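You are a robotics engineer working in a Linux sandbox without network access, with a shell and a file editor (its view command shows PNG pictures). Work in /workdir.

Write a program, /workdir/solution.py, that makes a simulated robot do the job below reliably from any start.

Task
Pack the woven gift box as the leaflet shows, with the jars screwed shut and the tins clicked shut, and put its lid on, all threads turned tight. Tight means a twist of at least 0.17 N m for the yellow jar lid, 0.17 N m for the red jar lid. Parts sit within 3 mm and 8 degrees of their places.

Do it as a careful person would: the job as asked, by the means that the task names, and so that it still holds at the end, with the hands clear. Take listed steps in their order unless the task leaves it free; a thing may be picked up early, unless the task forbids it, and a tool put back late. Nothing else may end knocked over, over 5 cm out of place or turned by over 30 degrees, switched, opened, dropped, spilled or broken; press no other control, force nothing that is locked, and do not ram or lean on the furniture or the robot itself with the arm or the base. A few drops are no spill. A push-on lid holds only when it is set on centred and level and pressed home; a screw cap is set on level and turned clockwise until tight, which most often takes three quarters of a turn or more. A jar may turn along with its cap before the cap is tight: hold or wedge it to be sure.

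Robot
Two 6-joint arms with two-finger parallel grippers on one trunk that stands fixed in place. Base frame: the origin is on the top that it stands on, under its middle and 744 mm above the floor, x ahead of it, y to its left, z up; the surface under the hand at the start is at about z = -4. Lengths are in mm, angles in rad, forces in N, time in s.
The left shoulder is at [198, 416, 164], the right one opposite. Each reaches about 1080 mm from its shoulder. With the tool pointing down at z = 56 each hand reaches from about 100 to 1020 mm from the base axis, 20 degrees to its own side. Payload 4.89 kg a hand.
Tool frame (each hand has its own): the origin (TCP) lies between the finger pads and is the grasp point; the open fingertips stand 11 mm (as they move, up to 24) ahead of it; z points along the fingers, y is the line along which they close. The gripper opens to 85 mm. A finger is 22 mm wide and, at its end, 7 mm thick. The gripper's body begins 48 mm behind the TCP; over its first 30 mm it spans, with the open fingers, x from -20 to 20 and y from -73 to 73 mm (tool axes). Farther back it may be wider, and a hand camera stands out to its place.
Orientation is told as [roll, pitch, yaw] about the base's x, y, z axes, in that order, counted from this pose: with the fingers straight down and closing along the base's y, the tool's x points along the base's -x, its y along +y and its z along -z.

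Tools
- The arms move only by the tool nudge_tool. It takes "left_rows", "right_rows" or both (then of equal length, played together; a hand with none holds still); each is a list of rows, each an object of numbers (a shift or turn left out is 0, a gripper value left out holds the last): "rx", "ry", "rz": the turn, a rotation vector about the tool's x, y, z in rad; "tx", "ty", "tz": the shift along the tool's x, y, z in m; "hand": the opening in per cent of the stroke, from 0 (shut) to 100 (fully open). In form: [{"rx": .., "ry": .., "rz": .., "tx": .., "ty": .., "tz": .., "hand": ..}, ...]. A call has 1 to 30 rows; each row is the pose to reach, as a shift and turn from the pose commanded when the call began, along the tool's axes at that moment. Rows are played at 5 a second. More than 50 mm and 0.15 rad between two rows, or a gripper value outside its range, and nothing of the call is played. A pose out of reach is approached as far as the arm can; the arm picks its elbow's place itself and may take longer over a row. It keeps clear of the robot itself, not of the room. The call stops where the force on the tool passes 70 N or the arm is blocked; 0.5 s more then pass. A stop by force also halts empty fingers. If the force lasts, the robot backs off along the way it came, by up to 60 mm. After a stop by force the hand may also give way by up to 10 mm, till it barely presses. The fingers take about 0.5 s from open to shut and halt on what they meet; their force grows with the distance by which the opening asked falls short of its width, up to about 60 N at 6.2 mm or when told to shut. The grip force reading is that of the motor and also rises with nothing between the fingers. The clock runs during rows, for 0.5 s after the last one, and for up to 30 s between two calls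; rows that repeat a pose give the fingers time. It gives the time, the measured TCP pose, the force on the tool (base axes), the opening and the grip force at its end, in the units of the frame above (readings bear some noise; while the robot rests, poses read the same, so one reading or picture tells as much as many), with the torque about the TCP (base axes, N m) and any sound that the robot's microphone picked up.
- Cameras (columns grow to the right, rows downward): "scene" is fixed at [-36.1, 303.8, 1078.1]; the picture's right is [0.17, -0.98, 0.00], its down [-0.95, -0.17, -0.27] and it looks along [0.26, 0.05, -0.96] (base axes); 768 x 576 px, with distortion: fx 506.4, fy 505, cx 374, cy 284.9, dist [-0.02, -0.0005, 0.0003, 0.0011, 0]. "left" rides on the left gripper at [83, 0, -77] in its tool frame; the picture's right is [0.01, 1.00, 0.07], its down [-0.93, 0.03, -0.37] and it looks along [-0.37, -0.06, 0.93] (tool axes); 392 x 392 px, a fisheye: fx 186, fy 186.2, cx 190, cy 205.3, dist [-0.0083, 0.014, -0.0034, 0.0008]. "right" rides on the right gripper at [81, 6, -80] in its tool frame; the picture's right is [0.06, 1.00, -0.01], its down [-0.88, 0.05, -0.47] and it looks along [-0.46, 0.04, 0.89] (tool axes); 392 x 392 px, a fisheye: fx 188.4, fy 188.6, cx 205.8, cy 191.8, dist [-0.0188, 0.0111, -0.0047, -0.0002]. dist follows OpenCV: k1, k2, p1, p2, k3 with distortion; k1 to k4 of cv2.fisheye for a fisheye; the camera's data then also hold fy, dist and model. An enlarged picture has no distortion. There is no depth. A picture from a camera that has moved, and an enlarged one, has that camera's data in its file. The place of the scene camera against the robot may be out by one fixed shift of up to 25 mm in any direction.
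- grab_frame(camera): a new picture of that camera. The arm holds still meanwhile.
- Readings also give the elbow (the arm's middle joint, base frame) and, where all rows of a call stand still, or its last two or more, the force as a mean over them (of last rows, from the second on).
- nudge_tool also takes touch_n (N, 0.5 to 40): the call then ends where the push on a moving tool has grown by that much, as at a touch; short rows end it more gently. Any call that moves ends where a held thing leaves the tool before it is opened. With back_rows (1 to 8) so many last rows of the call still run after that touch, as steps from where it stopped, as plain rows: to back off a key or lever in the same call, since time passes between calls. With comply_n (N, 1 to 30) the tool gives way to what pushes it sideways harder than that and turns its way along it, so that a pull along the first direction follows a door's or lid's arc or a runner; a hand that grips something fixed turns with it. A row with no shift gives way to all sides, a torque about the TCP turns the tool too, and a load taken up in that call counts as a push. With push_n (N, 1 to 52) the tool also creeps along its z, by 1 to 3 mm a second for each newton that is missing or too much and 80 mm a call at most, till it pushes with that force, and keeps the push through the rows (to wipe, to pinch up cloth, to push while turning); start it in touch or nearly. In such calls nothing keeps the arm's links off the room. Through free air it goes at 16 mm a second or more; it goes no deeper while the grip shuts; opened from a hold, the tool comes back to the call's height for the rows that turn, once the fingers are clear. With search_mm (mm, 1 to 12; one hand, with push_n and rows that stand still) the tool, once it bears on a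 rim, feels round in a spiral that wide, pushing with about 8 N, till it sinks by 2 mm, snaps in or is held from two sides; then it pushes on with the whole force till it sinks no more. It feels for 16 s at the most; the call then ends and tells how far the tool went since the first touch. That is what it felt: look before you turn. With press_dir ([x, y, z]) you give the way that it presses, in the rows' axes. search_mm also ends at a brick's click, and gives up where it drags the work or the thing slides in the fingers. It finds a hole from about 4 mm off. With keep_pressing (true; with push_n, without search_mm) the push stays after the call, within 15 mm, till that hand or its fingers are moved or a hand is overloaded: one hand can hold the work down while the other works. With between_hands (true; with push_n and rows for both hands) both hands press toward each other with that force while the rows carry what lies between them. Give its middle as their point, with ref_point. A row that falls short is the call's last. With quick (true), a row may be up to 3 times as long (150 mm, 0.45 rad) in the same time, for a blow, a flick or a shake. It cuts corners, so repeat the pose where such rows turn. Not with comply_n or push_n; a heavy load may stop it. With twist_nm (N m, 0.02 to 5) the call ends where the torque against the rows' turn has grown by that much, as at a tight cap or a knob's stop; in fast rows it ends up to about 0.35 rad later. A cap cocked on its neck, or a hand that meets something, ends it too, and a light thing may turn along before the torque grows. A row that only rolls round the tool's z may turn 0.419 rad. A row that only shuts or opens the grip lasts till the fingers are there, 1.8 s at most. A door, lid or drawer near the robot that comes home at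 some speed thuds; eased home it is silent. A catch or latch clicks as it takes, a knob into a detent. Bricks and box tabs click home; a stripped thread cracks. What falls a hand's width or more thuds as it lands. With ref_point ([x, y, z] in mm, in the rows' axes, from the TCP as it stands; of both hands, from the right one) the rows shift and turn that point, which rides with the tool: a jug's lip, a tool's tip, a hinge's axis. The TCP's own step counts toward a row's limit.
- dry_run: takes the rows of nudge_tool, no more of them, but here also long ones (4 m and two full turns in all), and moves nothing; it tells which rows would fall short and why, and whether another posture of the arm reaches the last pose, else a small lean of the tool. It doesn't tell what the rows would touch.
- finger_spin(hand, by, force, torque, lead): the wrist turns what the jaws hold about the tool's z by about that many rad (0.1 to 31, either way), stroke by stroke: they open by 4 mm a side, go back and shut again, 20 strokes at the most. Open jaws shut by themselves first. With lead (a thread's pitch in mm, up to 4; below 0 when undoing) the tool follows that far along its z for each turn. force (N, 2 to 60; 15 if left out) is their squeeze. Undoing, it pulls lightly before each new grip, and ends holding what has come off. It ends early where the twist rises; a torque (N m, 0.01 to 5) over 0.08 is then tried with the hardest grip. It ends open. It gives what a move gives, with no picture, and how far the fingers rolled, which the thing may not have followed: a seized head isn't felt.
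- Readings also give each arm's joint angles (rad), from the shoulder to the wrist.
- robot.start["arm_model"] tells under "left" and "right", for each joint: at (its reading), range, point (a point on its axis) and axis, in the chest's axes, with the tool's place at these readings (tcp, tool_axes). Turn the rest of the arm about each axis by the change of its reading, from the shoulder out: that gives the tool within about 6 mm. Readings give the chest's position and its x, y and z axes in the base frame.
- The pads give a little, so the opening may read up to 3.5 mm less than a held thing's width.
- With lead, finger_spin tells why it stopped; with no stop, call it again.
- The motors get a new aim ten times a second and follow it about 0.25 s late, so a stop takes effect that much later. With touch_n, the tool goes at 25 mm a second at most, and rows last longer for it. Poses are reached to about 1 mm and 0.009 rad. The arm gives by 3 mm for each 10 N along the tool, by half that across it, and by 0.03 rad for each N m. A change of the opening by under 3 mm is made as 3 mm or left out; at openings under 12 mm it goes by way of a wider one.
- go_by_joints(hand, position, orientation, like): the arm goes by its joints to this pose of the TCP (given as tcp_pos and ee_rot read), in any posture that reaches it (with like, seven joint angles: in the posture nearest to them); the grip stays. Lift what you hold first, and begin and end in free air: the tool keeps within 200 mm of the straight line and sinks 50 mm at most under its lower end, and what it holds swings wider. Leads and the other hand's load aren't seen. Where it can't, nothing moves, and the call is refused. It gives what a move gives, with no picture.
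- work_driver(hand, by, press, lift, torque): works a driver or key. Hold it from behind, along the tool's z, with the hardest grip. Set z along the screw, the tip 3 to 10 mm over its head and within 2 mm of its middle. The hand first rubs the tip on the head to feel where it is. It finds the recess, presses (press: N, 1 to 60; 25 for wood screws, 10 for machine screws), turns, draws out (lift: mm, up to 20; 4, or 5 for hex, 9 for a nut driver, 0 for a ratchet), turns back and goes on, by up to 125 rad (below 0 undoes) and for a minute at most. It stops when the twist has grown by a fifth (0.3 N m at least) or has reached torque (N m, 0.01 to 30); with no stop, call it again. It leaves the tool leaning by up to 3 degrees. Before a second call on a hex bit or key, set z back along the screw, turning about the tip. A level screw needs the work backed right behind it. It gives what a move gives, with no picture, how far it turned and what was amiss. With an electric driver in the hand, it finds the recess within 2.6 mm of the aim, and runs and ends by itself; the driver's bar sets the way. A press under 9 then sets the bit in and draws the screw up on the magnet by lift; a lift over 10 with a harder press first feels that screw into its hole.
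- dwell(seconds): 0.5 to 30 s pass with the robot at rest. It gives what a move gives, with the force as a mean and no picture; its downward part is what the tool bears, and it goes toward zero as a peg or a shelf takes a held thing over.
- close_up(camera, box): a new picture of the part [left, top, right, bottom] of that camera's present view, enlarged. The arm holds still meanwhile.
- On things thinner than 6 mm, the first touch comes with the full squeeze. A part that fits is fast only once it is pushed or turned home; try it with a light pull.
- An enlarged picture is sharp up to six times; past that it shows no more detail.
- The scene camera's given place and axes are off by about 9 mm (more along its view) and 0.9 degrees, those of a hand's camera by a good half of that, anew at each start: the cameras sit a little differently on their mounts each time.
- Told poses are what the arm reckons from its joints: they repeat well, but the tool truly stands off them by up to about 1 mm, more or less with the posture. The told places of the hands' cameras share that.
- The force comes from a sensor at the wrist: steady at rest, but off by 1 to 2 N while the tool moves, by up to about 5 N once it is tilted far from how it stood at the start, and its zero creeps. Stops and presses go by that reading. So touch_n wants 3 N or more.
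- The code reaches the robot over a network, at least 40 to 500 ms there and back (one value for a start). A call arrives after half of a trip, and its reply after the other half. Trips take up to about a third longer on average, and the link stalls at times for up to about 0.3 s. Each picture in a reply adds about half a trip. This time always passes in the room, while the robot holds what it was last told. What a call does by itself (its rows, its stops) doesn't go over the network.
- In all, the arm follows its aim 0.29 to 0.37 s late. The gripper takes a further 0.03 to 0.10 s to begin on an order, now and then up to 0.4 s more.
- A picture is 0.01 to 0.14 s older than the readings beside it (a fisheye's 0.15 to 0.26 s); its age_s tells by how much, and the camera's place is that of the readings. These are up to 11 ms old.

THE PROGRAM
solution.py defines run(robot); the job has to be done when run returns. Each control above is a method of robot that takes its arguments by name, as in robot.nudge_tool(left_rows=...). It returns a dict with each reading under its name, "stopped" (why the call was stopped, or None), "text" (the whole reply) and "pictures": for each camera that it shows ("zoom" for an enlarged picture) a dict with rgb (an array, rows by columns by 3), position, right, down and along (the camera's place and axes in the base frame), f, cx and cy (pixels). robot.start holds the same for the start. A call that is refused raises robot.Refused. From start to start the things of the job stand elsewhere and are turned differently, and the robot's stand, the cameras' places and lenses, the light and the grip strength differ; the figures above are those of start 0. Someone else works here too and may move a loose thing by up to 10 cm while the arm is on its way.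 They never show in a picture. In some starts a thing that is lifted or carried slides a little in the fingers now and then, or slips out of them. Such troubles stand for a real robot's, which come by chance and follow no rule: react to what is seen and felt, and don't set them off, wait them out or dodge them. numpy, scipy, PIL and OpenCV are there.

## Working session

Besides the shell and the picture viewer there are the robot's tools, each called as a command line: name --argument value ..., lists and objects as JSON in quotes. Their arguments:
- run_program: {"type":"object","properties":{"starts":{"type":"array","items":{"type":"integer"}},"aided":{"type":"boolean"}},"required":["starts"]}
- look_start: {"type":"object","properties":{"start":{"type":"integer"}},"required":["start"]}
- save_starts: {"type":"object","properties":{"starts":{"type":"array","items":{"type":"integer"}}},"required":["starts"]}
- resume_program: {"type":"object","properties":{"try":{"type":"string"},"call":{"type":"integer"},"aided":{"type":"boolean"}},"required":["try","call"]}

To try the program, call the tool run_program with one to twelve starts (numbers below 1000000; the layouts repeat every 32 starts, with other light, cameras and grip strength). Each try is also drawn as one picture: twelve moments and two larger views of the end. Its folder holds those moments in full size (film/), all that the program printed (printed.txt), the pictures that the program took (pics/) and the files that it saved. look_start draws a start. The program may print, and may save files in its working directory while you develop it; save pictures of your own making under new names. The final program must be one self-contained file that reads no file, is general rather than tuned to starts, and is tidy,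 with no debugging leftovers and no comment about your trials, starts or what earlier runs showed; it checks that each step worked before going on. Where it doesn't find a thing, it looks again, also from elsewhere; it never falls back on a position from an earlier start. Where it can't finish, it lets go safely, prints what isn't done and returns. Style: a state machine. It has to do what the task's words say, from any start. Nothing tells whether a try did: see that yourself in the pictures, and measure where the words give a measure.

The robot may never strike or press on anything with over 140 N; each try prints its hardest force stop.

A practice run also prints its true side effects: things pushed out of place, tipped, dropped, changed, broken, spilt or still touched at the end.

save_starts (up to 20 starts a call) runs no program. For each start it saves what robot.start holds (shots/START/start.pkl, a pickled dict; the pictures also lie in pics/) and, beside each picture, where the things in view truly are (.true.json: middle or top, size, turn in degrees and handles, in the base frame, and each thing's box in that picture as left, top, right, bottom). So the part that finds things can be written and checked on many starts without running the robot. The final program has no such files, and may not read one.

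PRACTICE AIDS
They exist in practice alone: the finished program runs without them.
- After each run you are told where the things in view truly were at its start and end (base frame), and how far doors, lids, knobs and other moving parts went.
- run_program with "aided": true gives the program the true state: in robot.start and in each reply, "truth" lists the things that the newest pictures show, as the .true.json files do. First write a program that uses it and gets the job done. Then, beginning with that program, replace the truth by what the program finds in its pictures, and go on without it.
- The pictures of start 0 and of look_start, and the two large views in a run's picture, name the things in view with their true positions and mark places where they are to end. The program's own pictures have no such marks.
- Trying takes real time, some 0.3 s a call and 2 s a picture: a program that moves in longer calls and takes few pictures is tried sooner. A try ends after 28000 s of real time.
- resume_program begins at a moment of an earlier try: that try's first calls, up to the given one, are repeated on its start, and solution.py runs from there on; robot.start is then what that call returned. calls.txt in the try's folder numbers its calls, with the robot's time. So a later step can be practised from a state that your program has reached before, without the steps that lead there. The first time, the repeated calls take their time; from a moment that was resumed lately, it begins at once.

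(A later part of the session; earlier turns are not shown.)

```bash
cd /workdir && cat dev/src/20_arms.py
```

```text
# ---------------------------------------------------------------- the arms' shape

SHOULDER_HEIGHT, UPPER_ARM, FOREARM = 164.0, 425.0, 392.0
WRIST_ASIDE, WRIST_AHEAD, TOOL_LENGTH = 134.0, 100.0, 242.0
JOINT_LOW = np.array([-2.92, -1.60, 0.22, -1.10, 0.25, -3.00])
JOINT_HIGH = np.array([2.92, 1.90, 2.82, 4.70, 2.90, 3.00])
STROKE = 85.0
WRIST_GIVE = 3.0e-4           # rad for each N that the tool pushes down
NO_LOAD = np.zeros((0, 4))
LINK_RADII = np.array([66.0, 66.0, 50.0, 64.0, 44.0, 44.0, 44.0, 43.0])
LINK_BALLS = (4, 5, 11, 4, 12, 6, 5, 7)
TRUNK = (np.array([[0, 0, 0], [50, 0, 96], [-3, 0, 100]], float),
         np.array([[0, 0, 20], [-85, 0, 90], [-230, 0, 1000]], float),
         np.array([54.0, 34.0, 26.0]))


def tip_ahead(opening):
    """How far the fingertips stand ahead of the TCP at this opening."""
    return np.sqrt(57.0 ** 2 - (opening / 2 - 6) ** 2) - 33.0


def hand_balls(opening):
    """Balls (x, y, z, radius in the tool frame) that cover the gripper and its camera."""
    tip, half = tip_ahead(opening), opening / 2
    finger = [(x, half + 3.5, tip - back, 4.5) for x in (-7, 0, 7) for back in (4, 14, 28)]
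    finger += [(x, half + 8, tip - back, 6.5) for x in (-3, 3) for back in (12, 22, 32)]
    finger += [(0, half + 11, tip - 50, 14), (0, half + 22, tip - 54, 14),
               (0, 33 + 0.6 * half, tip - 76, 17), (0, 46 + 0.3 * half, tip - 96, 17),
               (0, 12, -68, 22), (-43, 7, -93, 18), (-43, 7, -113, 18)]
    balls = np.array(finger, float)
    return np.vstack([balls, balls * [1, -1, 1, 1], [(80, 0, -98, 27), (52, 0, -118, 14)]])


def capsule_gaps(balls, starts, ends, radii):
    """The gap between each ball and each capsule; leading axes broadcast."""
    axis = (ends - starts)[..., None, :, :]
    rel = balls[..., :, None, :3] - starts[..., None, :, :]
    along = np.clip((rel * axis).sum(-1) / (axis * axis).sum(-1), 0, 1)
    return norm(rel - along[..., None] * axis) - radii - balls[..., :, None, 3]


@dataclass
class Block:
    """An obstacle: a box with these half sizes, or an upright cylinder."""
    pose: Pose
    half: np.ndarray
    round: bool = False

    @staticmethod
    def standing(centre, yaw, half_x, half_y, top, round=False):
        pose = Pose(at_height(centre, top - 500), turn(UP * yaw))
        return Block(pose, np.array([half_x, half_y, 500.0]), round)

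    def gaps(self, balls):
        local = np.abs(self.pose.to_local(balls[..., :3]))
        if self.round:
            out = np.stack([norm(local[..., :2]), local[..., 2]], -1) - self.half[1:]
        else:
            out = local - self.half
        return norm(np.maximum(out, 0)) + np.minimum(out.max(-1), 0) - balls[..., 3]


class Arm:
    """One arm: its last readings, the pose it was told to hold, and its kinematics."""

    def __init__(self, side, start):
        self.side = side
        self.mirror = 1.0 if side == "right" else -1.0
        self.base = np.array([60.0, -420.0 * self.mirror, 0.0])
        self.read(start)
        self.aim = self.pose
        self.aim_samples = [1, 1]
        self.load = NO_LOAD
        self.barred = []          # poses that it has failed to get to

    def read(self, reply):
        side = self.side
        rot = Rotation.from_euler("xyz", reply[side + "_ee_rot"]).as_matrix() @ FINGERS_DOWN
        self.pose = Pose(np.array(reply[side + "_tcp_pos"], float), rot)
        self.joints = np.delete(reply[side + "_joint angles"], 2)
        self.opening = reply[side + "_grip_width"]
        self.squeeze = reply[side + "_gripper_force"]
        self.force = np.array(reply.get(side + "_mean force", reply[side + "_contact_force"]))
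        self.torque = np.array(reply[side + "_ft_torque"])

    def solve(self, pos, rot):
        """The joint angles, elbow up, for poses; nan where they are out of reach."""
        flip = np.array([1.0, self.mirror, 1.0])
        tool_x, tool_z = rot[..., 0] * flip, rot[..., 2] * flip
        wrist = (pos - self.base) * flip - TOOL_LENGTH * tool_z - SHOULDER_HEIGHT * UP
        with np.errstate(invalid="ignore"):
            swing = (np.arctan2(wrist[..., 1], wrist[..., 0])
                     - np.arcsin(WRIST_ASIDE / norm(wrist[..., :2])))
            ahead, aside = heading(swing), heading(swing + np.pi / 2)
            bend = np.arccos((tool_z * aside).sum(-1))
            pitch = np.arctan2(-(tool_z * ahead).sum(-1), -tool_z[..., 2])
            out = (wrist * ahead).sum(-1) - WRIST_AHEAD * np.cos(pitch)
            rise = wrist[..., 2] + WRIST_AHEAD * np.sin(pitch)
            elbow = np.arccos((out ** 2 + rise ** 2 - UPPER_ARM ** 2 - FOREARM ** 2)
                              / (2 * UPPER_ARM * FOREARM))
        shoulder = np.arctan2(out, rise) - np.arctan2(FOREARM * np.sin(elbow),
                                                      UPPER_ARM + FOREARM * np.cos(elbow))
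        back = np.sin(pitch)[..., None] * UP - np.cos(pitch)[..., None] * ahead
        roll = np.arctan2((tool_x * np.cross(tool_z, back)).sum(-1), (tool_x * back).sum(-1))
        joints = np.stack([wrap(swing), shoulder, elbow, shoulder + elbow - pitch, bend, roll], -1)
        within = ((joints >= JOINT_LOW) & (joints <= JOINT_HIGH)).all(-1)
        return np.where(within[..., None], joints, np.nan)

    def links(self, joints):
        """The ends of the capsules that cover the arm, from its foot to the gripper's body."""
        swing, shoulder, elbow, wrist, bend = (joints[..., i, None] for i in range(5))
        ahead = heading(self.mirror * swing[..., 0])
        aside = heading(self.mirror * (swing[..., 0] + np.pi / 2))

        def tipped(angle):
            return np.sin(angle) * ahead + np.cos(angle) * UP

        pitch = shoulder + elbow - wrist
        outward = tipped(pitch + np.pi / 2)
        tool_z = np.cos(bend) * aside - np.sin(bend) * tipped(pitch)
        foot = np.broadcast_to(self.base, ahead.shape)
        top = foot + SHOULDER_HEIGHT * UP
        knee = top + UPPER_ARM * tipped(shoulder)
        first = knee + FOREARM * tipped(shoulder + elbow)
        second = first + WRIST_ASIDE * aside
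        third = second + WRIST_AHEAD * outward
        starts = [foot, top, top + 138 * aside, knee + 152 * aside, knee + 7 * aside,
                  first - 12 * aside, second - 18 * outward, third - 18 * tool_z]
        ends = [top + 10 * UP, top + 152 * aside, knee + 138 * aside, knee + 7 * aside,
                first + 7 * aside, second, third, third + 125 * tool_z]
        return np.stack(starts, -2), np.stack(ends, -2)

    def link_balls(self, joints, first=0):
        """Balls that cover the links from the given one outward."""
        starts, ends = self.links(joints)
        link = np.repeat(np.arange(len(LINK_BALLS)), LINK_BALLS)
        share = np.concatenate([np.linspace(0, 1, n) for n in LINK_BALLS])[link >= first, None]
        link = link[link >= first]
        centres = starts[..., link, :] * (1 - share) + ends[..., link, :] * share
        radii = np.broadcast_to(LINK_RADII[link, None], centres.shape[:-1] + (1,))
        return np.concatenate([centres, radii], -1)

    def polar(self, pose):
        """A pose as the arm's swing, its reach, the height and the tool's yaw against the arm."""
        rel = (pose.pos - self.base) * [1, self.mirror, 1]
        reach = np.sqrt(max(rel[0] ** 2 + rel[1] ** 2 - WRIST_ASIDE ** 2, 1.0))
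        swing = wrap(np.arctan2(rel[1], rel[0]) - np.arctan2(WRIST_ASIDE, reach))
        return np.array([swing, reach, rel[2], wrap(pose.yaw - self.mirror * swing)])

    def polar_point(self, swing, reach, height):
        rel = np.asarray(reach)[..., None] * heading(swing) + WRIST_ASIDE * heading(swing + np.pi / 2)
        return self.base + rel * [1, self.mirror, 1] + np.asarray(height)[..., None] * UP


def placed_balls(balls, pos, rot):
    """Balls of the tool frame in the base frame, for one pose or many."""
    centres = pos[..., None, :] + np.einsum("...ij,mj->...mi", rot, balls[:, :3])
    return np.concatenate([centres, np.broadcast_to(balls[:, 3:], centres.shape[:-1] + (1,))], -1)


def stacked(poses):
    return np.array([p.pos for p in poses]), np.array([p.rot for p in poses])


def eased(steps):
    """Shares of a way that start and end slowly, none longer than 1 / steps."""
    count = int(np.ceil(steps)) + (2 if steps > 0.4 else 1)
    lengths = np.minimum(1.0, 0.5 * np.minimum(np.arange(1, count + 1), np.arange(count, 0, -1)))
    return np.cumsum(lengths) / lengths.sum()


def straight(start, goal, step=44.0):
    """Poses along the straight way to goal."""
    shift, spin = goal.pos - start.pos, turn_vector(goal.rot @ start.rot.T)
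    return [Pose(start.pos + share * shift, turn(share * spin) @ start.rot)
            for share in eased(max(norm(shift) / step, norm(spin) / 0.13))]


def swept(arm, start, goal, summit, bulge=0.0):
    """Poses along a way that swings round the arm's foot, at least this high and further out by bulge."""
    a, b = arm.polar(start), arm.polar(goal)
    for polar, pose in ((a, start), (b, goal)):
        roll = np.nan_to_num(arm.solve(*pose)[5], nan=-arm.mirror * polar[3])
        polar[3] = wrap(polar[3] + arm.mirror * roll) - arm.mirror * roll
    leans = start.split()[1], goal.split()[1]
    misses = start.pos - arm.polar_point(*a[:3]), goal.pos - arm.polar_point(*b[:3])

    def poses(share):
        s = share[:, None]
        swing, reach, height, yaw = (a + s * (b - a)).T
        arch = np.sin(np.pi * share)
        height = height + np.maximum(summit - height, 0) * np.minimum(1, 1.5 * arch)
        pos = arm.polar_point(swing, reach + bulge * arch, height)
        rot = (turn((yaw + arm.mirror * swing)[:, None] * UP)
               @ turn(leans[0] + s * (leans[1] - leans[0])) @ FINGERS_DOWN)
        return pos + misses[0] + s * (misses[1] - misses[0]), rot

    fine = np.linspace(0, 1, 60)
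    pos, rot = poses(fine)
    spins = norm(turn_vector(rot[1:] @ rot[:-1].transpose(0, 2, 1)))
    cost = np.r_[0, np.cumsum(np.maximum(norm(np.diff(pos, axis=0)) / 44, spins / 0.13) + 1e-6)]
    return [Pose(*p) for p in zip(*poses(np.interp(eased(cost[-1]) * cost[-1], cost, fine)))]


# ---------------------------------------------------------------- moving

CRUISE = 260.0                    # a height over whatever else may stand about
CLOSEST, ROOMY = 8.0, 50.0        # gaps between the two arms
PARKS = [(swing, reach, height)
         for reach, height in ((400.0, 330.0), (330.0, 430.0))
         for swing in (-0.4, -0.9, -1.4, -1.9, -2.4, -2.85, 0.0)]


class Rig:
    """Moves the two arms, clear of each other and of the obstacles that it is told of."""

    def __init__(self, robot):
        self.robot = robot
        self.arms = [Arm(side, robot.start) for side in ("left", "right")]
        self.obstacles = lambda ignore: []
        self.sounds = []

    def other(self, arm):
        return self.arms[arm is self.arms[0]]

    def call(self, control, **arguments):
        try:
            reply = getattr(self.robot, control)(**arguments)
        except self.robot.Refused as refusal:
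            raise Setback(f"{control} was refused: {refusal}") from refusal
        if "left_tcp_pos" in reply:
            for arm in self.arms:
                arm.read(reply)
        if reply.get("heard"):
            self.sounds.append(str(reply["heard"]))
        return reply

    def heard(self, *words):
        return any(word in sound for sound in self.sounds for word in words)

    # -- clearance

    def each_gap(self, arm, poses, opening=None, load=None, ignore=()):
        """For each pose the gaps to the arm itself and to each obstacle; -inf out of reach."""
        pos, rot = stacked(poses)
        joints = arm.solve(pos, rot)
        reached = ~np.isnan(joints[:, 0])
        blocks = self.obstacles(ignore)
        gaps = np.full((len(poses), 3 + len(blocks)), -np.inf)
        if not reached.any():
            return gaps
        joints = joints[reached]
        tool = np.vstack([hand_balls(arm.opening if opening is None else opening),
                          arm.load if load is None else load])
        hand = placed_balls(tool, pos[reached], rot[reached])
        balls = np.concatenate([hand, arm.link_balls(joints, 2)], 1)
        starts, ends = arm.links(joints)
        wrist = np.concatenate([hand, arm.link_balls(joints, 5)], 1)
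        found = [capsule_gaps(balls, *TRUNK).min((1, 2)),
                 capsule_gaps(wrist, starts[:, :3], ends[:, :3], LINK_RADII[:3]).min((1, 2)) - 8,
                 capsule_gaps(hand, starts[:, 4:5], ends[:, 4:5], LINK_RADII[4:5]).min((1, 2)) - 8]
        gaps[reached] = np.stack(found + [block.gaps(balls).min(1) for block in blocks], 1)
        return gaps

    def own_gaps(self, arm, poses, **how):
        return self.each_gap(arm, poses, **how).min(1)

    def strain(self, arm, poses, least=0.0, **how):
        """How cramped each pose is: near 0 with room all round, inf where it cannot be taken."""
        gaps = self.each_gap(arm, poses, **how)
        gaps[:, :3] = (gaps[:, :3] - 6) / 2
        free = (gaps[:, :3].min(1) > 0) & (gaps[:, 3:].min(1) > least)
        pos, rot = stacked(poses)
        joints = arm.solve(pos, rot)
        spare = np.nan_to_num(np.minimum(joints - JOINT_LOW, JOINT_HIGH - joints))
        wrist = np.concatenate([placed_balls(hand_balls(0.0), pos, rot), arm.link_balls(joints, 5)], 1)
        to_other = (norm((wrist[..., :3] - self.other(arm).base)[..., :2]) - wrist[..., 3]).min(1)
        strain = (np.exp(-np.maximum(gaps, -20) / 6).sum(1) + np.exp(-spare / 0.1).sum(1)
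                  + np.exp((150 - to_other) / 35))
        for barred in arm.barred:
            strain += (np.exp(-norm(pos - barred.pos) / 60)
                       + [3 * np.exp(-barred.apart(pose) / 40) for pose in poses])
        return np.where(free, strain, np.inf)

    def can_make_way(self, arm, poses):
        """Whether the other arm can wait somewhere while this one takes these poses."""
        return any(self.mutual_gaps(arm, poses, park).min() > CLOSEST + 4
                   for park in [None] + self.parks(self.other(arm)))

    def mutual_gaps(self, arm, poses, other_pose=None):
        """For each pose the gap to the other arm, as it stands or at the given pose."""
        other = self.other(arm)
        other_joints = other.joints if other_pose is None else other.solve(*other_pose)
        other_hand = placed_balls(np.vstack([hand_balls(other.opening), other.load]),
                                  *(other_pose or other.pose))
        pos, rot = stacked(poses)
        balls = np.concatenate([placed_balls(np.vstack([hand_balls(arm.opening), arm.load]), pos, rot),
                                arm.link_balls(arm.solve(pos, rot), 1)], 1)
        links = capsule_gaps(balls, *other.links(other_joints), LINK_RADII).min((1, 2))
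        hands = norm(balls[..., None, :3] - other_hand[:, :3]) - balls[..., None, 3] - other_hand[:, 3]
        return np.nan_to_num(np.minimum(links, hands.min((1, 2))) - 8, nan=-np.inf)

    def gaps(self, arm, poses, other_pose=None, **how):
        return np.minimum(self.own_gaps(arm, poses, **how), self.mutual_gaps(arm, poses, other_pose) - CLOSEST)

    def parks(self, arm):
        """Poses in which an idle arm may wait, the nearest first."""
        here = arm.polar(arm.pose)[0]
        order = sorted(PARKS, key=lambda park: abs(park[0] - here) + park[2] / 200)
        return [Pose.down(arm.polar_point(*park), arm.mirror * park[0]) for park in order]

    def plan(self, arm, goal, height, other_pose=None):
        """A way to goal that swings over at this height or more; None if there is none."""
        start = arm.aim
        ends = self.gaps(arm, [start, goal], other_pose)
        if ends[1] < -25:
            return None
        best, room = (-np.inf, None), min(15.0 + 5 * len(arm.barred), 35)
        for rise, bulge in itertools.product((0, 30, 60, 110, 190), (0, 70, -70, 160)):
            first, last = (end.at_height(max(end.pos[2], min(start.pos[2], goal.pos[2]) + rise))
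                           for end in (start, goal))
            way = ((straight(start, first) if first.pos[2] > start.pos[2] else [])
                   + swept(arm, first, last, height, bulge)
                   + (straight(last, goal) if last.pos[2] > goal.pos[2] else []))
            places, gaps = stacked(way)[0][:, :2], self.gaps(arm, way, other_pose)
            wanted = np.minimum.reduce([np.full(len(way), room)] + [
                max(gap, -300) - 3 + 0.05 * norm(places - end.pos[:2]) for gap, end in zip(ends, (start, goal))])
            spare = (gaps - wanted).min()
            if spare >= 0:
                return way
            if spare > best[0] and (gaps > np.minimum(wanted, 2)).all():
                best = (spare, way)
        return best[1]

    def plan_both(self, arm, goal, height, then):
        """A way for the other arm to make room, which may be empty, and then one to goal; or None."""
        other = self.other(arm)
        options = [(min(self.mutual_gaps(arm, [goal, *then], park).min(), ROOMY), park)
                   for park in [None] + self.parks(other)]
        for gap, park in sorted(options, key=lambda option: -np.round(option[0] / 5)):
            if gap < CLOSEST or park and self.mutual_gaps(arm, [arm.aim], park)[0] < CLOSEST:
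                continue
            way = self.plan(arm, goal, height, park)
            aside = self.plan(other, park, CRUISE) if way and park else []
            if way and aside is not None:
                return aside, way
        return None

    # -- motion

    def follow(self, arm, poses, opening=None, rest=0, **options):
        """Plays poses as rows. Returns why that was stopped, or None."""
        poses = list(poses) + [poses[-1]] * rest
        while poses:
            part, poses, start = poses[:30], poses[30:], arm.aim
            rows = []
            for pose in part:
                values = np.r_[start.to_local(pose.pos) / 1000, turn_vector(start.rot.T @ pose.rot)]
                rows.append(dict(zip(("tx", "ty", "tz", "rx", "ry", "rz"), values.tolist())))
                if opening is not None:
                    rows[-1]["hand"] = float(np.clip(100 * opening / STROKE, 0, 100))
            stopped = self.call("nudge_tool", **{arm.side + "_rows": rows}, **options)["stopped"]
            if stopped:
                self.forget_aim(arm)
                if "left the tool" not in stopped:
                    return stopped
                if len(arm.load):
                    raise Slipped("it slipped out of the fingers")
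                poses = part[np.argmin([pose.apart(arm.aim) for pose in part]):] + poses
            elif "push_n" in options:
                crept = part[-1].to_local(arm.pose.pos - 0.4 * arm.force)[2]
                arm.aim = part[-1].ahead(crept)
            else:
                self.update_aim(arm, start, part[-1])
                if norm(arm.pose.pos - part[-1].pos) > 8:
                    return "the rows fell short"
        return None

    @staticmethod
    def forget_aim(arm):
        """Takes the commanded pose anew from the readings and from how the arm gives."""
        give = arm.pose.rot @ ((arm.force @ arm.pose.rot) * [0.15, 0.15, 0.3])
        arm.aim = arm.pose.shifted(-give if norm(arm.force) > 3 else 0.0)
        arm.aim_samples = [1, 1]

    @staticmethod
    def update_aim(arm, start, goal):
        """Readings scatter round the commanded pose, so their running mean tells it best."""
        shift, spin = norm(goal.pos - start.pos), norm(turn_vector(start.rot.T @ goal.rot))
        misses = [arm.pose.pos - goal.pos, turn_vector(arm.pose.rot @ goal.rot.T)]
        if shift > 120:
            arm.aim_samples[0] = min(arm.aim_samples[0], 2)
        for i, (moved, scatter) in enumerate(((shift > 1.5, 1.3), (spin > 0.02, 0.014))):
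            if norm(arm.force) > 6:
                misses[i] = np.zeros(3)
            elif np.abs(misses[i]).max() > scatter:
                arm.aim_samples[i] = 1
            elif moved:
                arm.aim_samples[i] = min(arm.aim_samples[i] + 1, 12)
                misses[i] /= arm.aim_samples[i]
            else:
                misses[i] = np.zeros(3)
        arm.aim = Pose(goal.pos + misses[0], turn(misses[1]) @ goal.rot)

    def arrive(self, arm, way, **how):
        """Follows a way through free air and checks that its end was reached."""
        stopped = self.follow(arm, way, **how)
        miss = turn_vector(arm.pose.rot @ way[-1].rot.T)
        if stopped or norm(arm.pose.pos - way[-1].pos) > 6 or norm(miss) > 0.04:
            arm.barred.append(way[-1])
            raise Setback(f"the {arm.side} arm fell short of {np.round(way[-1].pos)} ({stopped})")

    def move(self, arm, goal, step=44.0, **how):
        self.arrive(arm, straight(arm.aim, goal, step), **how)

    def travel(self, arm, goal, height, then=(), **how):
        """Goes to goal over the things on the table, with room for the poses that are to follow."""
        other = self.other(arm)
        if np.isnan(arm.solve(*goal)[0]):
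            raise Setback(f"the {arm.side} arm does not reach {np.round(goal.pos)}")
        ways = self.plan_both(arm, goal, height, then)
        for remedy, moved in ((self.edge_away, arm), (self.edge_away, other), (self.withdraw, arm)):
            if not ways:
                remedy(moved)
                ways = self.plan_both(arm, goal, min(height, goal.pos[2]), then)
        if not ways:
            arm.barred.append(goal)
            raise Setback(f"the {arm.side} arm has no free way to {np.round(goal.pos)}")
        if ways[0]:
            self.arrive(other, ways[0])
        self.arrive(arm, ways[1], **how)

    def back_out(self, arm, goal, step):
        """Goes straight to goal; if the arm is in its own way there, gets some room instead."""
        try:
            self.move(arm, goal, step)
        except Slipped:
            raise
        except Setback:
            self.edge_away(arm)

    def edge_away(self, arm):
        """Works an arm out of a tight spot, each step the one that gains the most room."""
        steps = [(18 * unit(np.array(shift)), 0.1 * spin)
                 for *shift, spin in itertools.product((0, 1, -1), repeat=4)]
        way = [arm.aim]
        for _ in range(14):
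            options = [way[-1].shifted(shift).turned(spin) for shift, spin in steps]
            gaps = self.gaps(arm, options)
            if gaps[0] > ROOMY or gaps.max() < gaps[0] + 1:
                break
            way.append(options[gaps.argmax()])
        self.arrive(arm, way)

    def withdraw(self, arm):
        """Takes an arm back to its own side, so that the other one is free to move."""
        way = next(filter(None, (self.plan(arm, park, arm.aim.pos[2]) for park in self.parks(arm))), None)
        if way:
            self.arrive(arm, way)

    def feel(self, arm, goal, force, step=3.0):
        """Creeps toward goal; True if something was touched on the way."""
        return self.follow(arm, straight(arm.aim, goal, step), touch_n=force) is not None

    def bear(self, arm, line, forces):
        """Pushes down with each force in turn. That bends the wrist, so it is steered back onto line."""
        ahead = heading(arm.mirror * arm.joints[0])
        for force in forces:
            bend = WRIST_GIVE * (force - arm.force[2])
            bent = Pose(arm.pose.pos + bend * TOOL_LENGTH * ahead,
                        turn(bend * np.cross(ahead, UP)) @ arm.pose.rot)
            miss = bent.inverse() @ line
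            goal = arm.aim @ Pose(miss.pos * [1, 1, 0], turn(turn_vector(miss.rot) * [1, 1, 0]))
            stopped = self.follow(arm, straight(arm.aim, goal, 1.0), rest=4, push_n=force)
            if stopped or line.to_local(arm.pose.pos)[2] > 20:
                raise Setback(f"the push did not take ({stopped})")

    def ease_off(self, arm):
        """Takes the load off a tool that pushes, without moving it."""
        self.follow(arm, straight(arm.aim, arm.pose, 4.0), rest=1)

    def wrist_room(self, arm, tool, way, ignore):
        """How far the hand can turn from this pose: 1 counter-clockwise, -1 clockwise."""
        angles = np.arange(0, 6.3, 0.1)
        poses = [tool.turned(way * angle) for angle in angles]
        gaps = self.gaps(arm, poses, load=NO_LOAD, ignore=ignore)
        return angles[max(np.argmin(gaps > min(gaps[0] - 2, 10)) - 1, 0)]

    def twist(self, arm, forces, limit, angle, pace):
        """Bears down and turns clockwise by up to angle; True if the twist reached limit."""
        count = int(angle / pace) + 1
        self.bear(arm, arm.pose, forces)
        slack = arm.torque[2]
        for part in np.array_split(np.full(count, angle / count), count // 27 + 1):
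            rows = [arm.aim @ Pose.upright([0, 0, 0], turned) for turned in np.cumsum(part)]
            stopped = self.follow(arm, rows, rest=2, push_n=forces[-1],
                                  twist_nm=max(limit - (arm.torque[2] - slack), 0.03))
            if stopped and "torque" in stopped:
                return True
            if stopped:
                raise Setback(f"the turn was stopped ({stopped})")
        self.ease_off(arm)
        return False

    def grip(self, arm, opening):
        self.follow(arm, [arm.aim], opening=opening, rest=2)

    def unfold(self, arm):
        """Brings an arm that stands in another posture into the one that is planned with."""
        if np.abs(arm.solve(*arm.pose) - arm.joints).max() < 0.1:
            return
        for park in self.parks(arm):
            orientation = Rotation.from_matrix(park.rot @ FINGERS_DOWN).as_euler("xyz")
            try:
                self.call("go_by_joints", hand=arm.side, position=park.pos.tolist(),
                          orientation=orientation.tolist(),
                          like=np.insert(arm.solve(*park), 2, 0.0).tolist())
            except Setback:
                continue
            self.forget_aim(arm)
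            if np.abs(arm.solve(*arm.pose) - arm.joints).max() < 0.1:
                return
        raise Setback(f"the {arm.side} arm cannot be brought into its working posture")
```

```bash
cd /workdir && cat dev/exp/h.py dev/exp/e9.py dev/sum.sh dev/lg.sh
```

```text
import sys,pickle,time,os,traceback
np.set_printoptions(linewidth=200,suppress=True,precision=1,floatmode='fixed')
META=[]; MEAS=[]; LAST={'tag':'','clock':0,'truth':[]}; TRUTH={}; NC=[0]
TN={'box':'woven gift box','yellow jar':'yellow turmeric jar','red jar':'red ginger jar','green tin':'green fingerroot tin','blue tin':'blue galangal tin','yellow lid':'yellow jar lid','red lid':'red jar lid','green lid':'green tin lid','blue lid':'blue tin lid','purple carton':'purple tea carton','white carton':'white tea carton','first short divider':'short divider','second short divider':'short divider'}
def note_truth(T):
    LAST['truth']=T; shorts=[t for t in T if t['name']=='short divider']
    for t in T:
        if t['name']!='short divider':
            o=TRUTH.get(t['name']); h=LAST.get('packer') and LAST['packer'].thing
            if o and 'centre' in t and t['name']!='leaflet' and t['name']!='rhizome' and norm(np.subtract(o['centre'],t['centre']))>6 and t['name'] not in LAST.get('touched',()): print('  MOVED',t['name'],o['centre'],t['centre'],t.get('tilt'))
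            TRUTH[t['name']]=t
    if len(shorts)==2: TRUTH['short divider 1'],TRUTH['short divider 2']=shorts
def true_of(thing):
    L=[t for t in LAST['truth'] if t['name']==TN.get(thing.name,thing.name) and 'centre' in t]
    return min(L,key=lambda t:norm(t['centre']-thing.pose.pos)) if L else None
_call=Rig.call
def call(self,control,**a):
    r=_call(self,control,**a); NC[0]+=1
    if 'truth' in r and r.get('pictures'): note_truth(r['truth'])
    LAST['r']=r; LAST['clock']=r.get('clock') or LAST.get('clock')
    if r.get('stopped') or a.get('push_n',0)>=12 or 'heard' in r:
        arm=self.arms['right_rows' in a]
        print('    #',NC[0],' '.join('%s=%s'%(k,v) for k,v in a.items() if 'rows' not in k),(r.get('stopped') or '').split(';')[0].replace('the force on the tool changed by as much as was asked','touch').replace('stopped in ',''),r.get('heard',''),arm.pose.pos,'yaw %.2f'%arm.pose.yaw,'lean',(arm.pose.rot[:2,2]*1000).astype(int),'F',arm.force.round().astype(int),'T',arm.torque[2],'w',arm.opening)
    return r
Rig.call=call
_picture=Camera.picture
def picture(self,data,of_load=False):
    p=_picture(self,data,of_load); arm=self.arm; p.index=len(META)
    META.append(dict({k:v for k,v in data.items() if k!='rgb'},balls=p.robot_balls.astype('f4'),tag=LAST['tag'],hand=arm.side,tcp=tuple(arm.pose),opening=arm.opening,truth=LAST.get('truth'),fix=tuple(self.correction),call=NC[0])); return p
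Camera.picture=picture
SHAPES={v:k for k,v in list(globals().items()) if isinstance(v,Shape)}
_fit=fit_edges
def fit_edges(*a,**k):
    LAST['fit']=f=_fit(*a,**k); return f
def record(kind,pictures,thing,**k):
    MEAS.append(dict(kind=kind,pics=[p.index for p in pictures],name=thing.name,shape=SHAPES[thing.shape],prior=tuple(thing.pose),scale=thing.scale,truth=true_of(thing),tag=LAST['tag'],**k))
def err(thing,pose):
    t=true_of(thing)
    if not t: return ''
    return 'err %s %s'%(pose.to_base(UP*thing.shape.height*thing.scale/2*(72/76 if thing.shape in(SHUT_JAR,SHUT_TIN) else 1))-t['centre'],'TILT %d'%t['tilt'] if t['tilt']>1 else '')
_measure=Bench.measure
def measure(self,pictures,thing,*a,**k):
    record('measure',pictures,thing,screens=[(tuple(b.pose),b.half,b.round) for b in self.screens(thing)]); old=thing.pose
    try: return _measure(self,pictures,thing,*a,**k)
    finally: f=LAST['fit']; print('   m%d'%(len(MEAS)-1),thing.name,f.pose.pos,'d',f.pose.pos-old.pos,'sup %.2f %.2f'%(f.support,f.weakest),err(thing,thing.pose if thing.pose is not old else f.pose@thing.stance(old.tips)),'tips %d'%thing.pose.tips if thing.pose.tips else '')
Bench.measure=measure
_photo=Bench.photo
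def photo(self,arm,thing,*a):
    p=_photo(self,arm,thing,*a)
    if thing is self.held:
        record('held',[p],thing); t=true_of(thing)
        if t: print('   h%d'%(len(MEAS)-1),'in hand true-assumed',(t['centre']-thing.points(UP*thing.shape.height/2))@arm.pose.rot,'tilt',t['tilt'],'w %.1f/%.1f'%(arm.opening,thing.width),arm.squeeze)
    return p
Bench.photo=photo
_cg=Hold.check_grip
def check_grip(self):
    try: _cg(self)
    finally:
        d=self.grip.pos-self.first_grip.pos
        print('   grip w %.1f/%.1f F %.0f'%(self.arm.opening,self.grasp.width,self.arm.squeeze),*(('first',self.first_shift,'sup %.2f'%LAST['fit'].support) if self.first_shift is not None else ()),'SLID %s'%d if d.any() else '')
Hold.check_grip=check_grip
_si=Hold.slot_in
def slot_in(self,t):
    try: r=_si(self,t); print('   height %.1f'%r); return r
    finally: d=(self.grip.pos-self.first_grip.pos)[2]; print('   felt dz %.1f'%d,'SLID' if abs(d)>3 else '')
Hold.slot_in=slot_in
_find=Bench.candidates
def candidates(self,pictures,thing,*a):
    r=sorted(_find(self,pictures,thing,*a),key=lambda c:-c[0]); print('   find',thing.name,[(round(float(c[0]),2),c[1].pose.tips) for c in r[:3]],*((r[0][1].pose.pos,err(r[0][1],r[0][1].pose)) if r else ())); return r
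Bench.candidates=candidates
class Dumper(pickle.Pickler):
    def persistent_id(self,o):
        if isinstance(o,Shape): return ('g',SHAPES[o])
        if isinstance(o,type) and globals().get(o.__name__) is o and o.__module__==__name__: return ('g',o.__name__)
        if o is LAST['packer'].rig.robot or o is LAST['packer'].bench.overview or isinstance(o,Setback) or type(o).__name__=='method': return ('n',)
DUMPED=[]
def dump(packer):
    m=str(packer.setback)
    if m not in DUMPED and len(DUMPED)<8:
        try: Dumper(open('state%d.pkl'%len(DUMPED),'wb')).dump(packer)
        except Exception as e: print('dump failed',e)
        DUMPED.append(m)
def wrap_state(name):
    f=getattr(Packer,name)
    def g(self):
        LAST['packer']=self; LAST['tag']=name; things=list(self.unchecked)
        if self.hold: LAST['touched']=[TN.get(self.thing.name,self.thing.name)]
        if name not in('choose','recover'): print(name.upper(),self.thing and self.thing.name,self.arm.side,'#',NC[0],'t',LAST['clock'],*('yaw %.1f lean %.1f'%(self.grasp_plan.tool(self.thing.pose).yaw,self.grasp_plan.local.lean),np.round(self.grasp_plan[3:5],1).tolist(),self.aside) if name=='grasp' else ())
        if name=='recover': dump(self)
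        r=f(self)
        if name=='check': print('   =>',[(t.name,np.round(t.misplacement(),2).tolist(),bool(t.packed)) for t in things])
        if name=='read_leaflet': print('   =>',[(t.name,np.sign(t.seat.pos[:2]).astype(int).tolist()) for t in self.steps if t.shape in(JAR,TIN,CARTON)])
        if name=='calibrate': b=self.bench; t=TRUTH.get('woven gift box'); print('   => scale %.3f table %.1f sup %.2f %.2f'%(b.box.scale,b.table,LAST['fit'].support,LAST['fit'].weakest),t and (round(t['size'][0]/188.2,3),t['foot_top_z']),err(b.box,b.box.pose))
        return r
    setattr(Packer,name,g)
for _s in State:
    if _s is not State.END: wrap_state(_s.name.lower())
_run=globals().get('run')
def run(robot):
    sys.stdout=open('log.txt','w',buffering=1); t0=time.time(); note_truth(robot.start.get('truth',[]))
    try: globals().get('main',_run)(robot)
    except Exception: traceback.print_exc(file=sys.stdout)
    finally: pickle.dump((META,TRUTH),open('meta.pkl','wb')); pickle.dump(MEAS,open('meas.pkl','wb')); print('real',round(time.time()-t0),'cpu',round(time.process_time()),'clock',LAST['clock'])

BLIND=[False]
def lay_down(p,thing):
    b,rig=p.bench,p.rig; home=thing.pose
    opts=[easiest_grasp(b,thing,[(c+2*(a not in b.calibrated),g) for c,g in leaning(a,thing) if abs(g.local.lean-0.77)<0.03]) for a in rig.arms]
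    cost,g=min(opts,key=lambda o:o[0]); print('LAY',thing.name,g and g.arm.side,cost)
    if not g: return
    rng=np.random.default_rng(int(abs(home.pos[1]))); lean=np.sign(g.local.rot[2,0])*(np.pi/2-g.local.lean); best=(np.inf,None); arm=g.arm
    for _ in range(10):
        spot=home.pos+rng.uniform(10,60)*heading(rng.uniform(0,7))
        poses=[Pose.down(spot,y,lean)@g.local.inverse() for y in np.arange(12)*np.pi/6+rng.random()]
        poses=[q.shifted(spot-q.ahead(36).pos).at_height(b.table+thing.shape.half[0]*thing.scale) for q in poses]
        how=dict(opening=g.width+5,ignore=[thing])
        c=rig.strain(arm,[g.tool(q) for q in poses],least=2,**how)+rng.random(12)*0.5+0.5*rig.strain(arm,[g.before(q).shifted(30*UP) for q in poses],**how)
        c+=[np.inf*1 if min(k.gaps(placed_balls(thing.shape.balls()*thing.scale,*q)).min() for k in b.obstacles([thing])[1:])<8 or q.pos[0]<20 else 0 for q in poses]
        if c.min()<best[0] and g._replace(gap=5).has_room(rig,poses[c.argmin()],[thing]): best=(c.min(),poses[c.argmin()])
    t=best[1]
    if not t: return
    p.arm=arm; thing.failed=[0]
    try: h=p.hold=take(b,g,thing)
    finally: thing.failed=[]
    p.aside=True; h.check_grip(); h.raise_to(b.table+90); h.put_down(t); p.let_go(); print('  LAID',thing.summit,thing.pose.rot[:,2])
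    b.go(arm,Pose.down(at_height(b.box.pose.pos,200),arm.pose.yaw) if 0 else arm.aim.shifted(60*UP)); thing.pose=home
_m2=Bench.measure
Bench.measure=lambda self,pictures,thing,*a,**k: None if thing.pose.tips and BLIND[0] else _m2(self,pictures,thing,*a,**k)
def flip(p,thing):
    b=p.bench; F=Pose.tipped(thing.shape.height*thing.scale*UP,0,2); print('FLIP',thing.name); home=thing.pose
    for stage in range(2):
        believed=replace(thing,pose=(thing.pose@F).at_rest()); b.held=thing
        cost,g=min((easiest_grasp(b,believed,[(c+(a not in b.calibrated),g) for c,g in leaning(a,believed) if g.stance.tips<2]) for a in p.rig.arms),key=lambda o:o[0]); b.held=None
        if not g: return
        p.arm=g.arm
        if not stage: b.inspect(p.arm,[thing],g.tool(believed.pose).yaw,b.table+215)
        thing.pose=(thing.pose@F).at_rest(); thing.failed=[0]; BLIND[0]=True
        try: h=p.hold=take(b,g,thing); h.check_grip(); p.aside=True; p.put_aside()
        finally: thing.failed=[]; BLIND[0]=False; thing.pose=(thing.pose@F).at_rest()
    b.go(p.arm,p.arm.aim.shifted(60*UP)); thing.pose=Pose.upright(at_height(thing.pose.pos,b.table))
def main(robot):
    p=Packer(robot); start=int(os.getcwd().split('start')[-1]) if 'start' in os.getcwd() else int(robot.rng.integers(99))
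    todo=[('yellow jar','red jar')[start%2],('green tin','blue tin')[start//2%2]]+[[('purple carton','white carton')[start//3%2]],[('yellow lid','red lid','green lid','blue lid')[start//3%4]],[]][start%3]
    _g=Packer.grasp
    def grasp(self):
        t=self.thing
        if t.name not in todo: return _g(self)
        todo.remove(t.name); (flip if 'lid' in t.name else lay_down)(self,t); return State.CHOOSE
    Packer.grasp=grasp
    p.run()
#!/bin/bash
# sum.sh RUN [starts] : setbacks and notable lines
r=$1; shift
for d in /workdir/runs/${r}_start*; do s=${d##*start}; [ $# -gt 0 ] && [[ ! " $* " =~ " $s " ]] && continue
echo "== $s"; awk '/^[A-Z_]+ /{st=$0; sub(/ t [0-9.]+.*/,"",st)} /^[A-Z_]+:|MOVED|SLID|TILT|False\)|Traceback|Error|Not done|packed and|^real/{print (($0~/^[A-Z_]+:|SLID/)? "[" st "] ":"") $0}' $d/log.txt | sed -E 's/\] [A-Z_]+: /] /' | cut -c1-${W:-200} | awk '{k=$0; gsub(/[-0-9. ]+/,"",k); if(k==p){n++}else{if(n)print "   ...x" n; n=0; print}; p=k}END{if(n)print "   ...x" n}'; done
#!/bin/bash
# lg.sh START FROM_REGEX NLINES  (latest run of the start)
d=$(ls -d /workdir/runs/*_start$1 | tail -1); grep -m1 -A$3 -E "$2" $d/log.txt | sed -E 's/ \((right|left) hand\)//; s/the torque grew by the amount asked/TQ/; s/in hand true-assumed//; s/ +/ /g' | cut -c1-${W:-140}
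```

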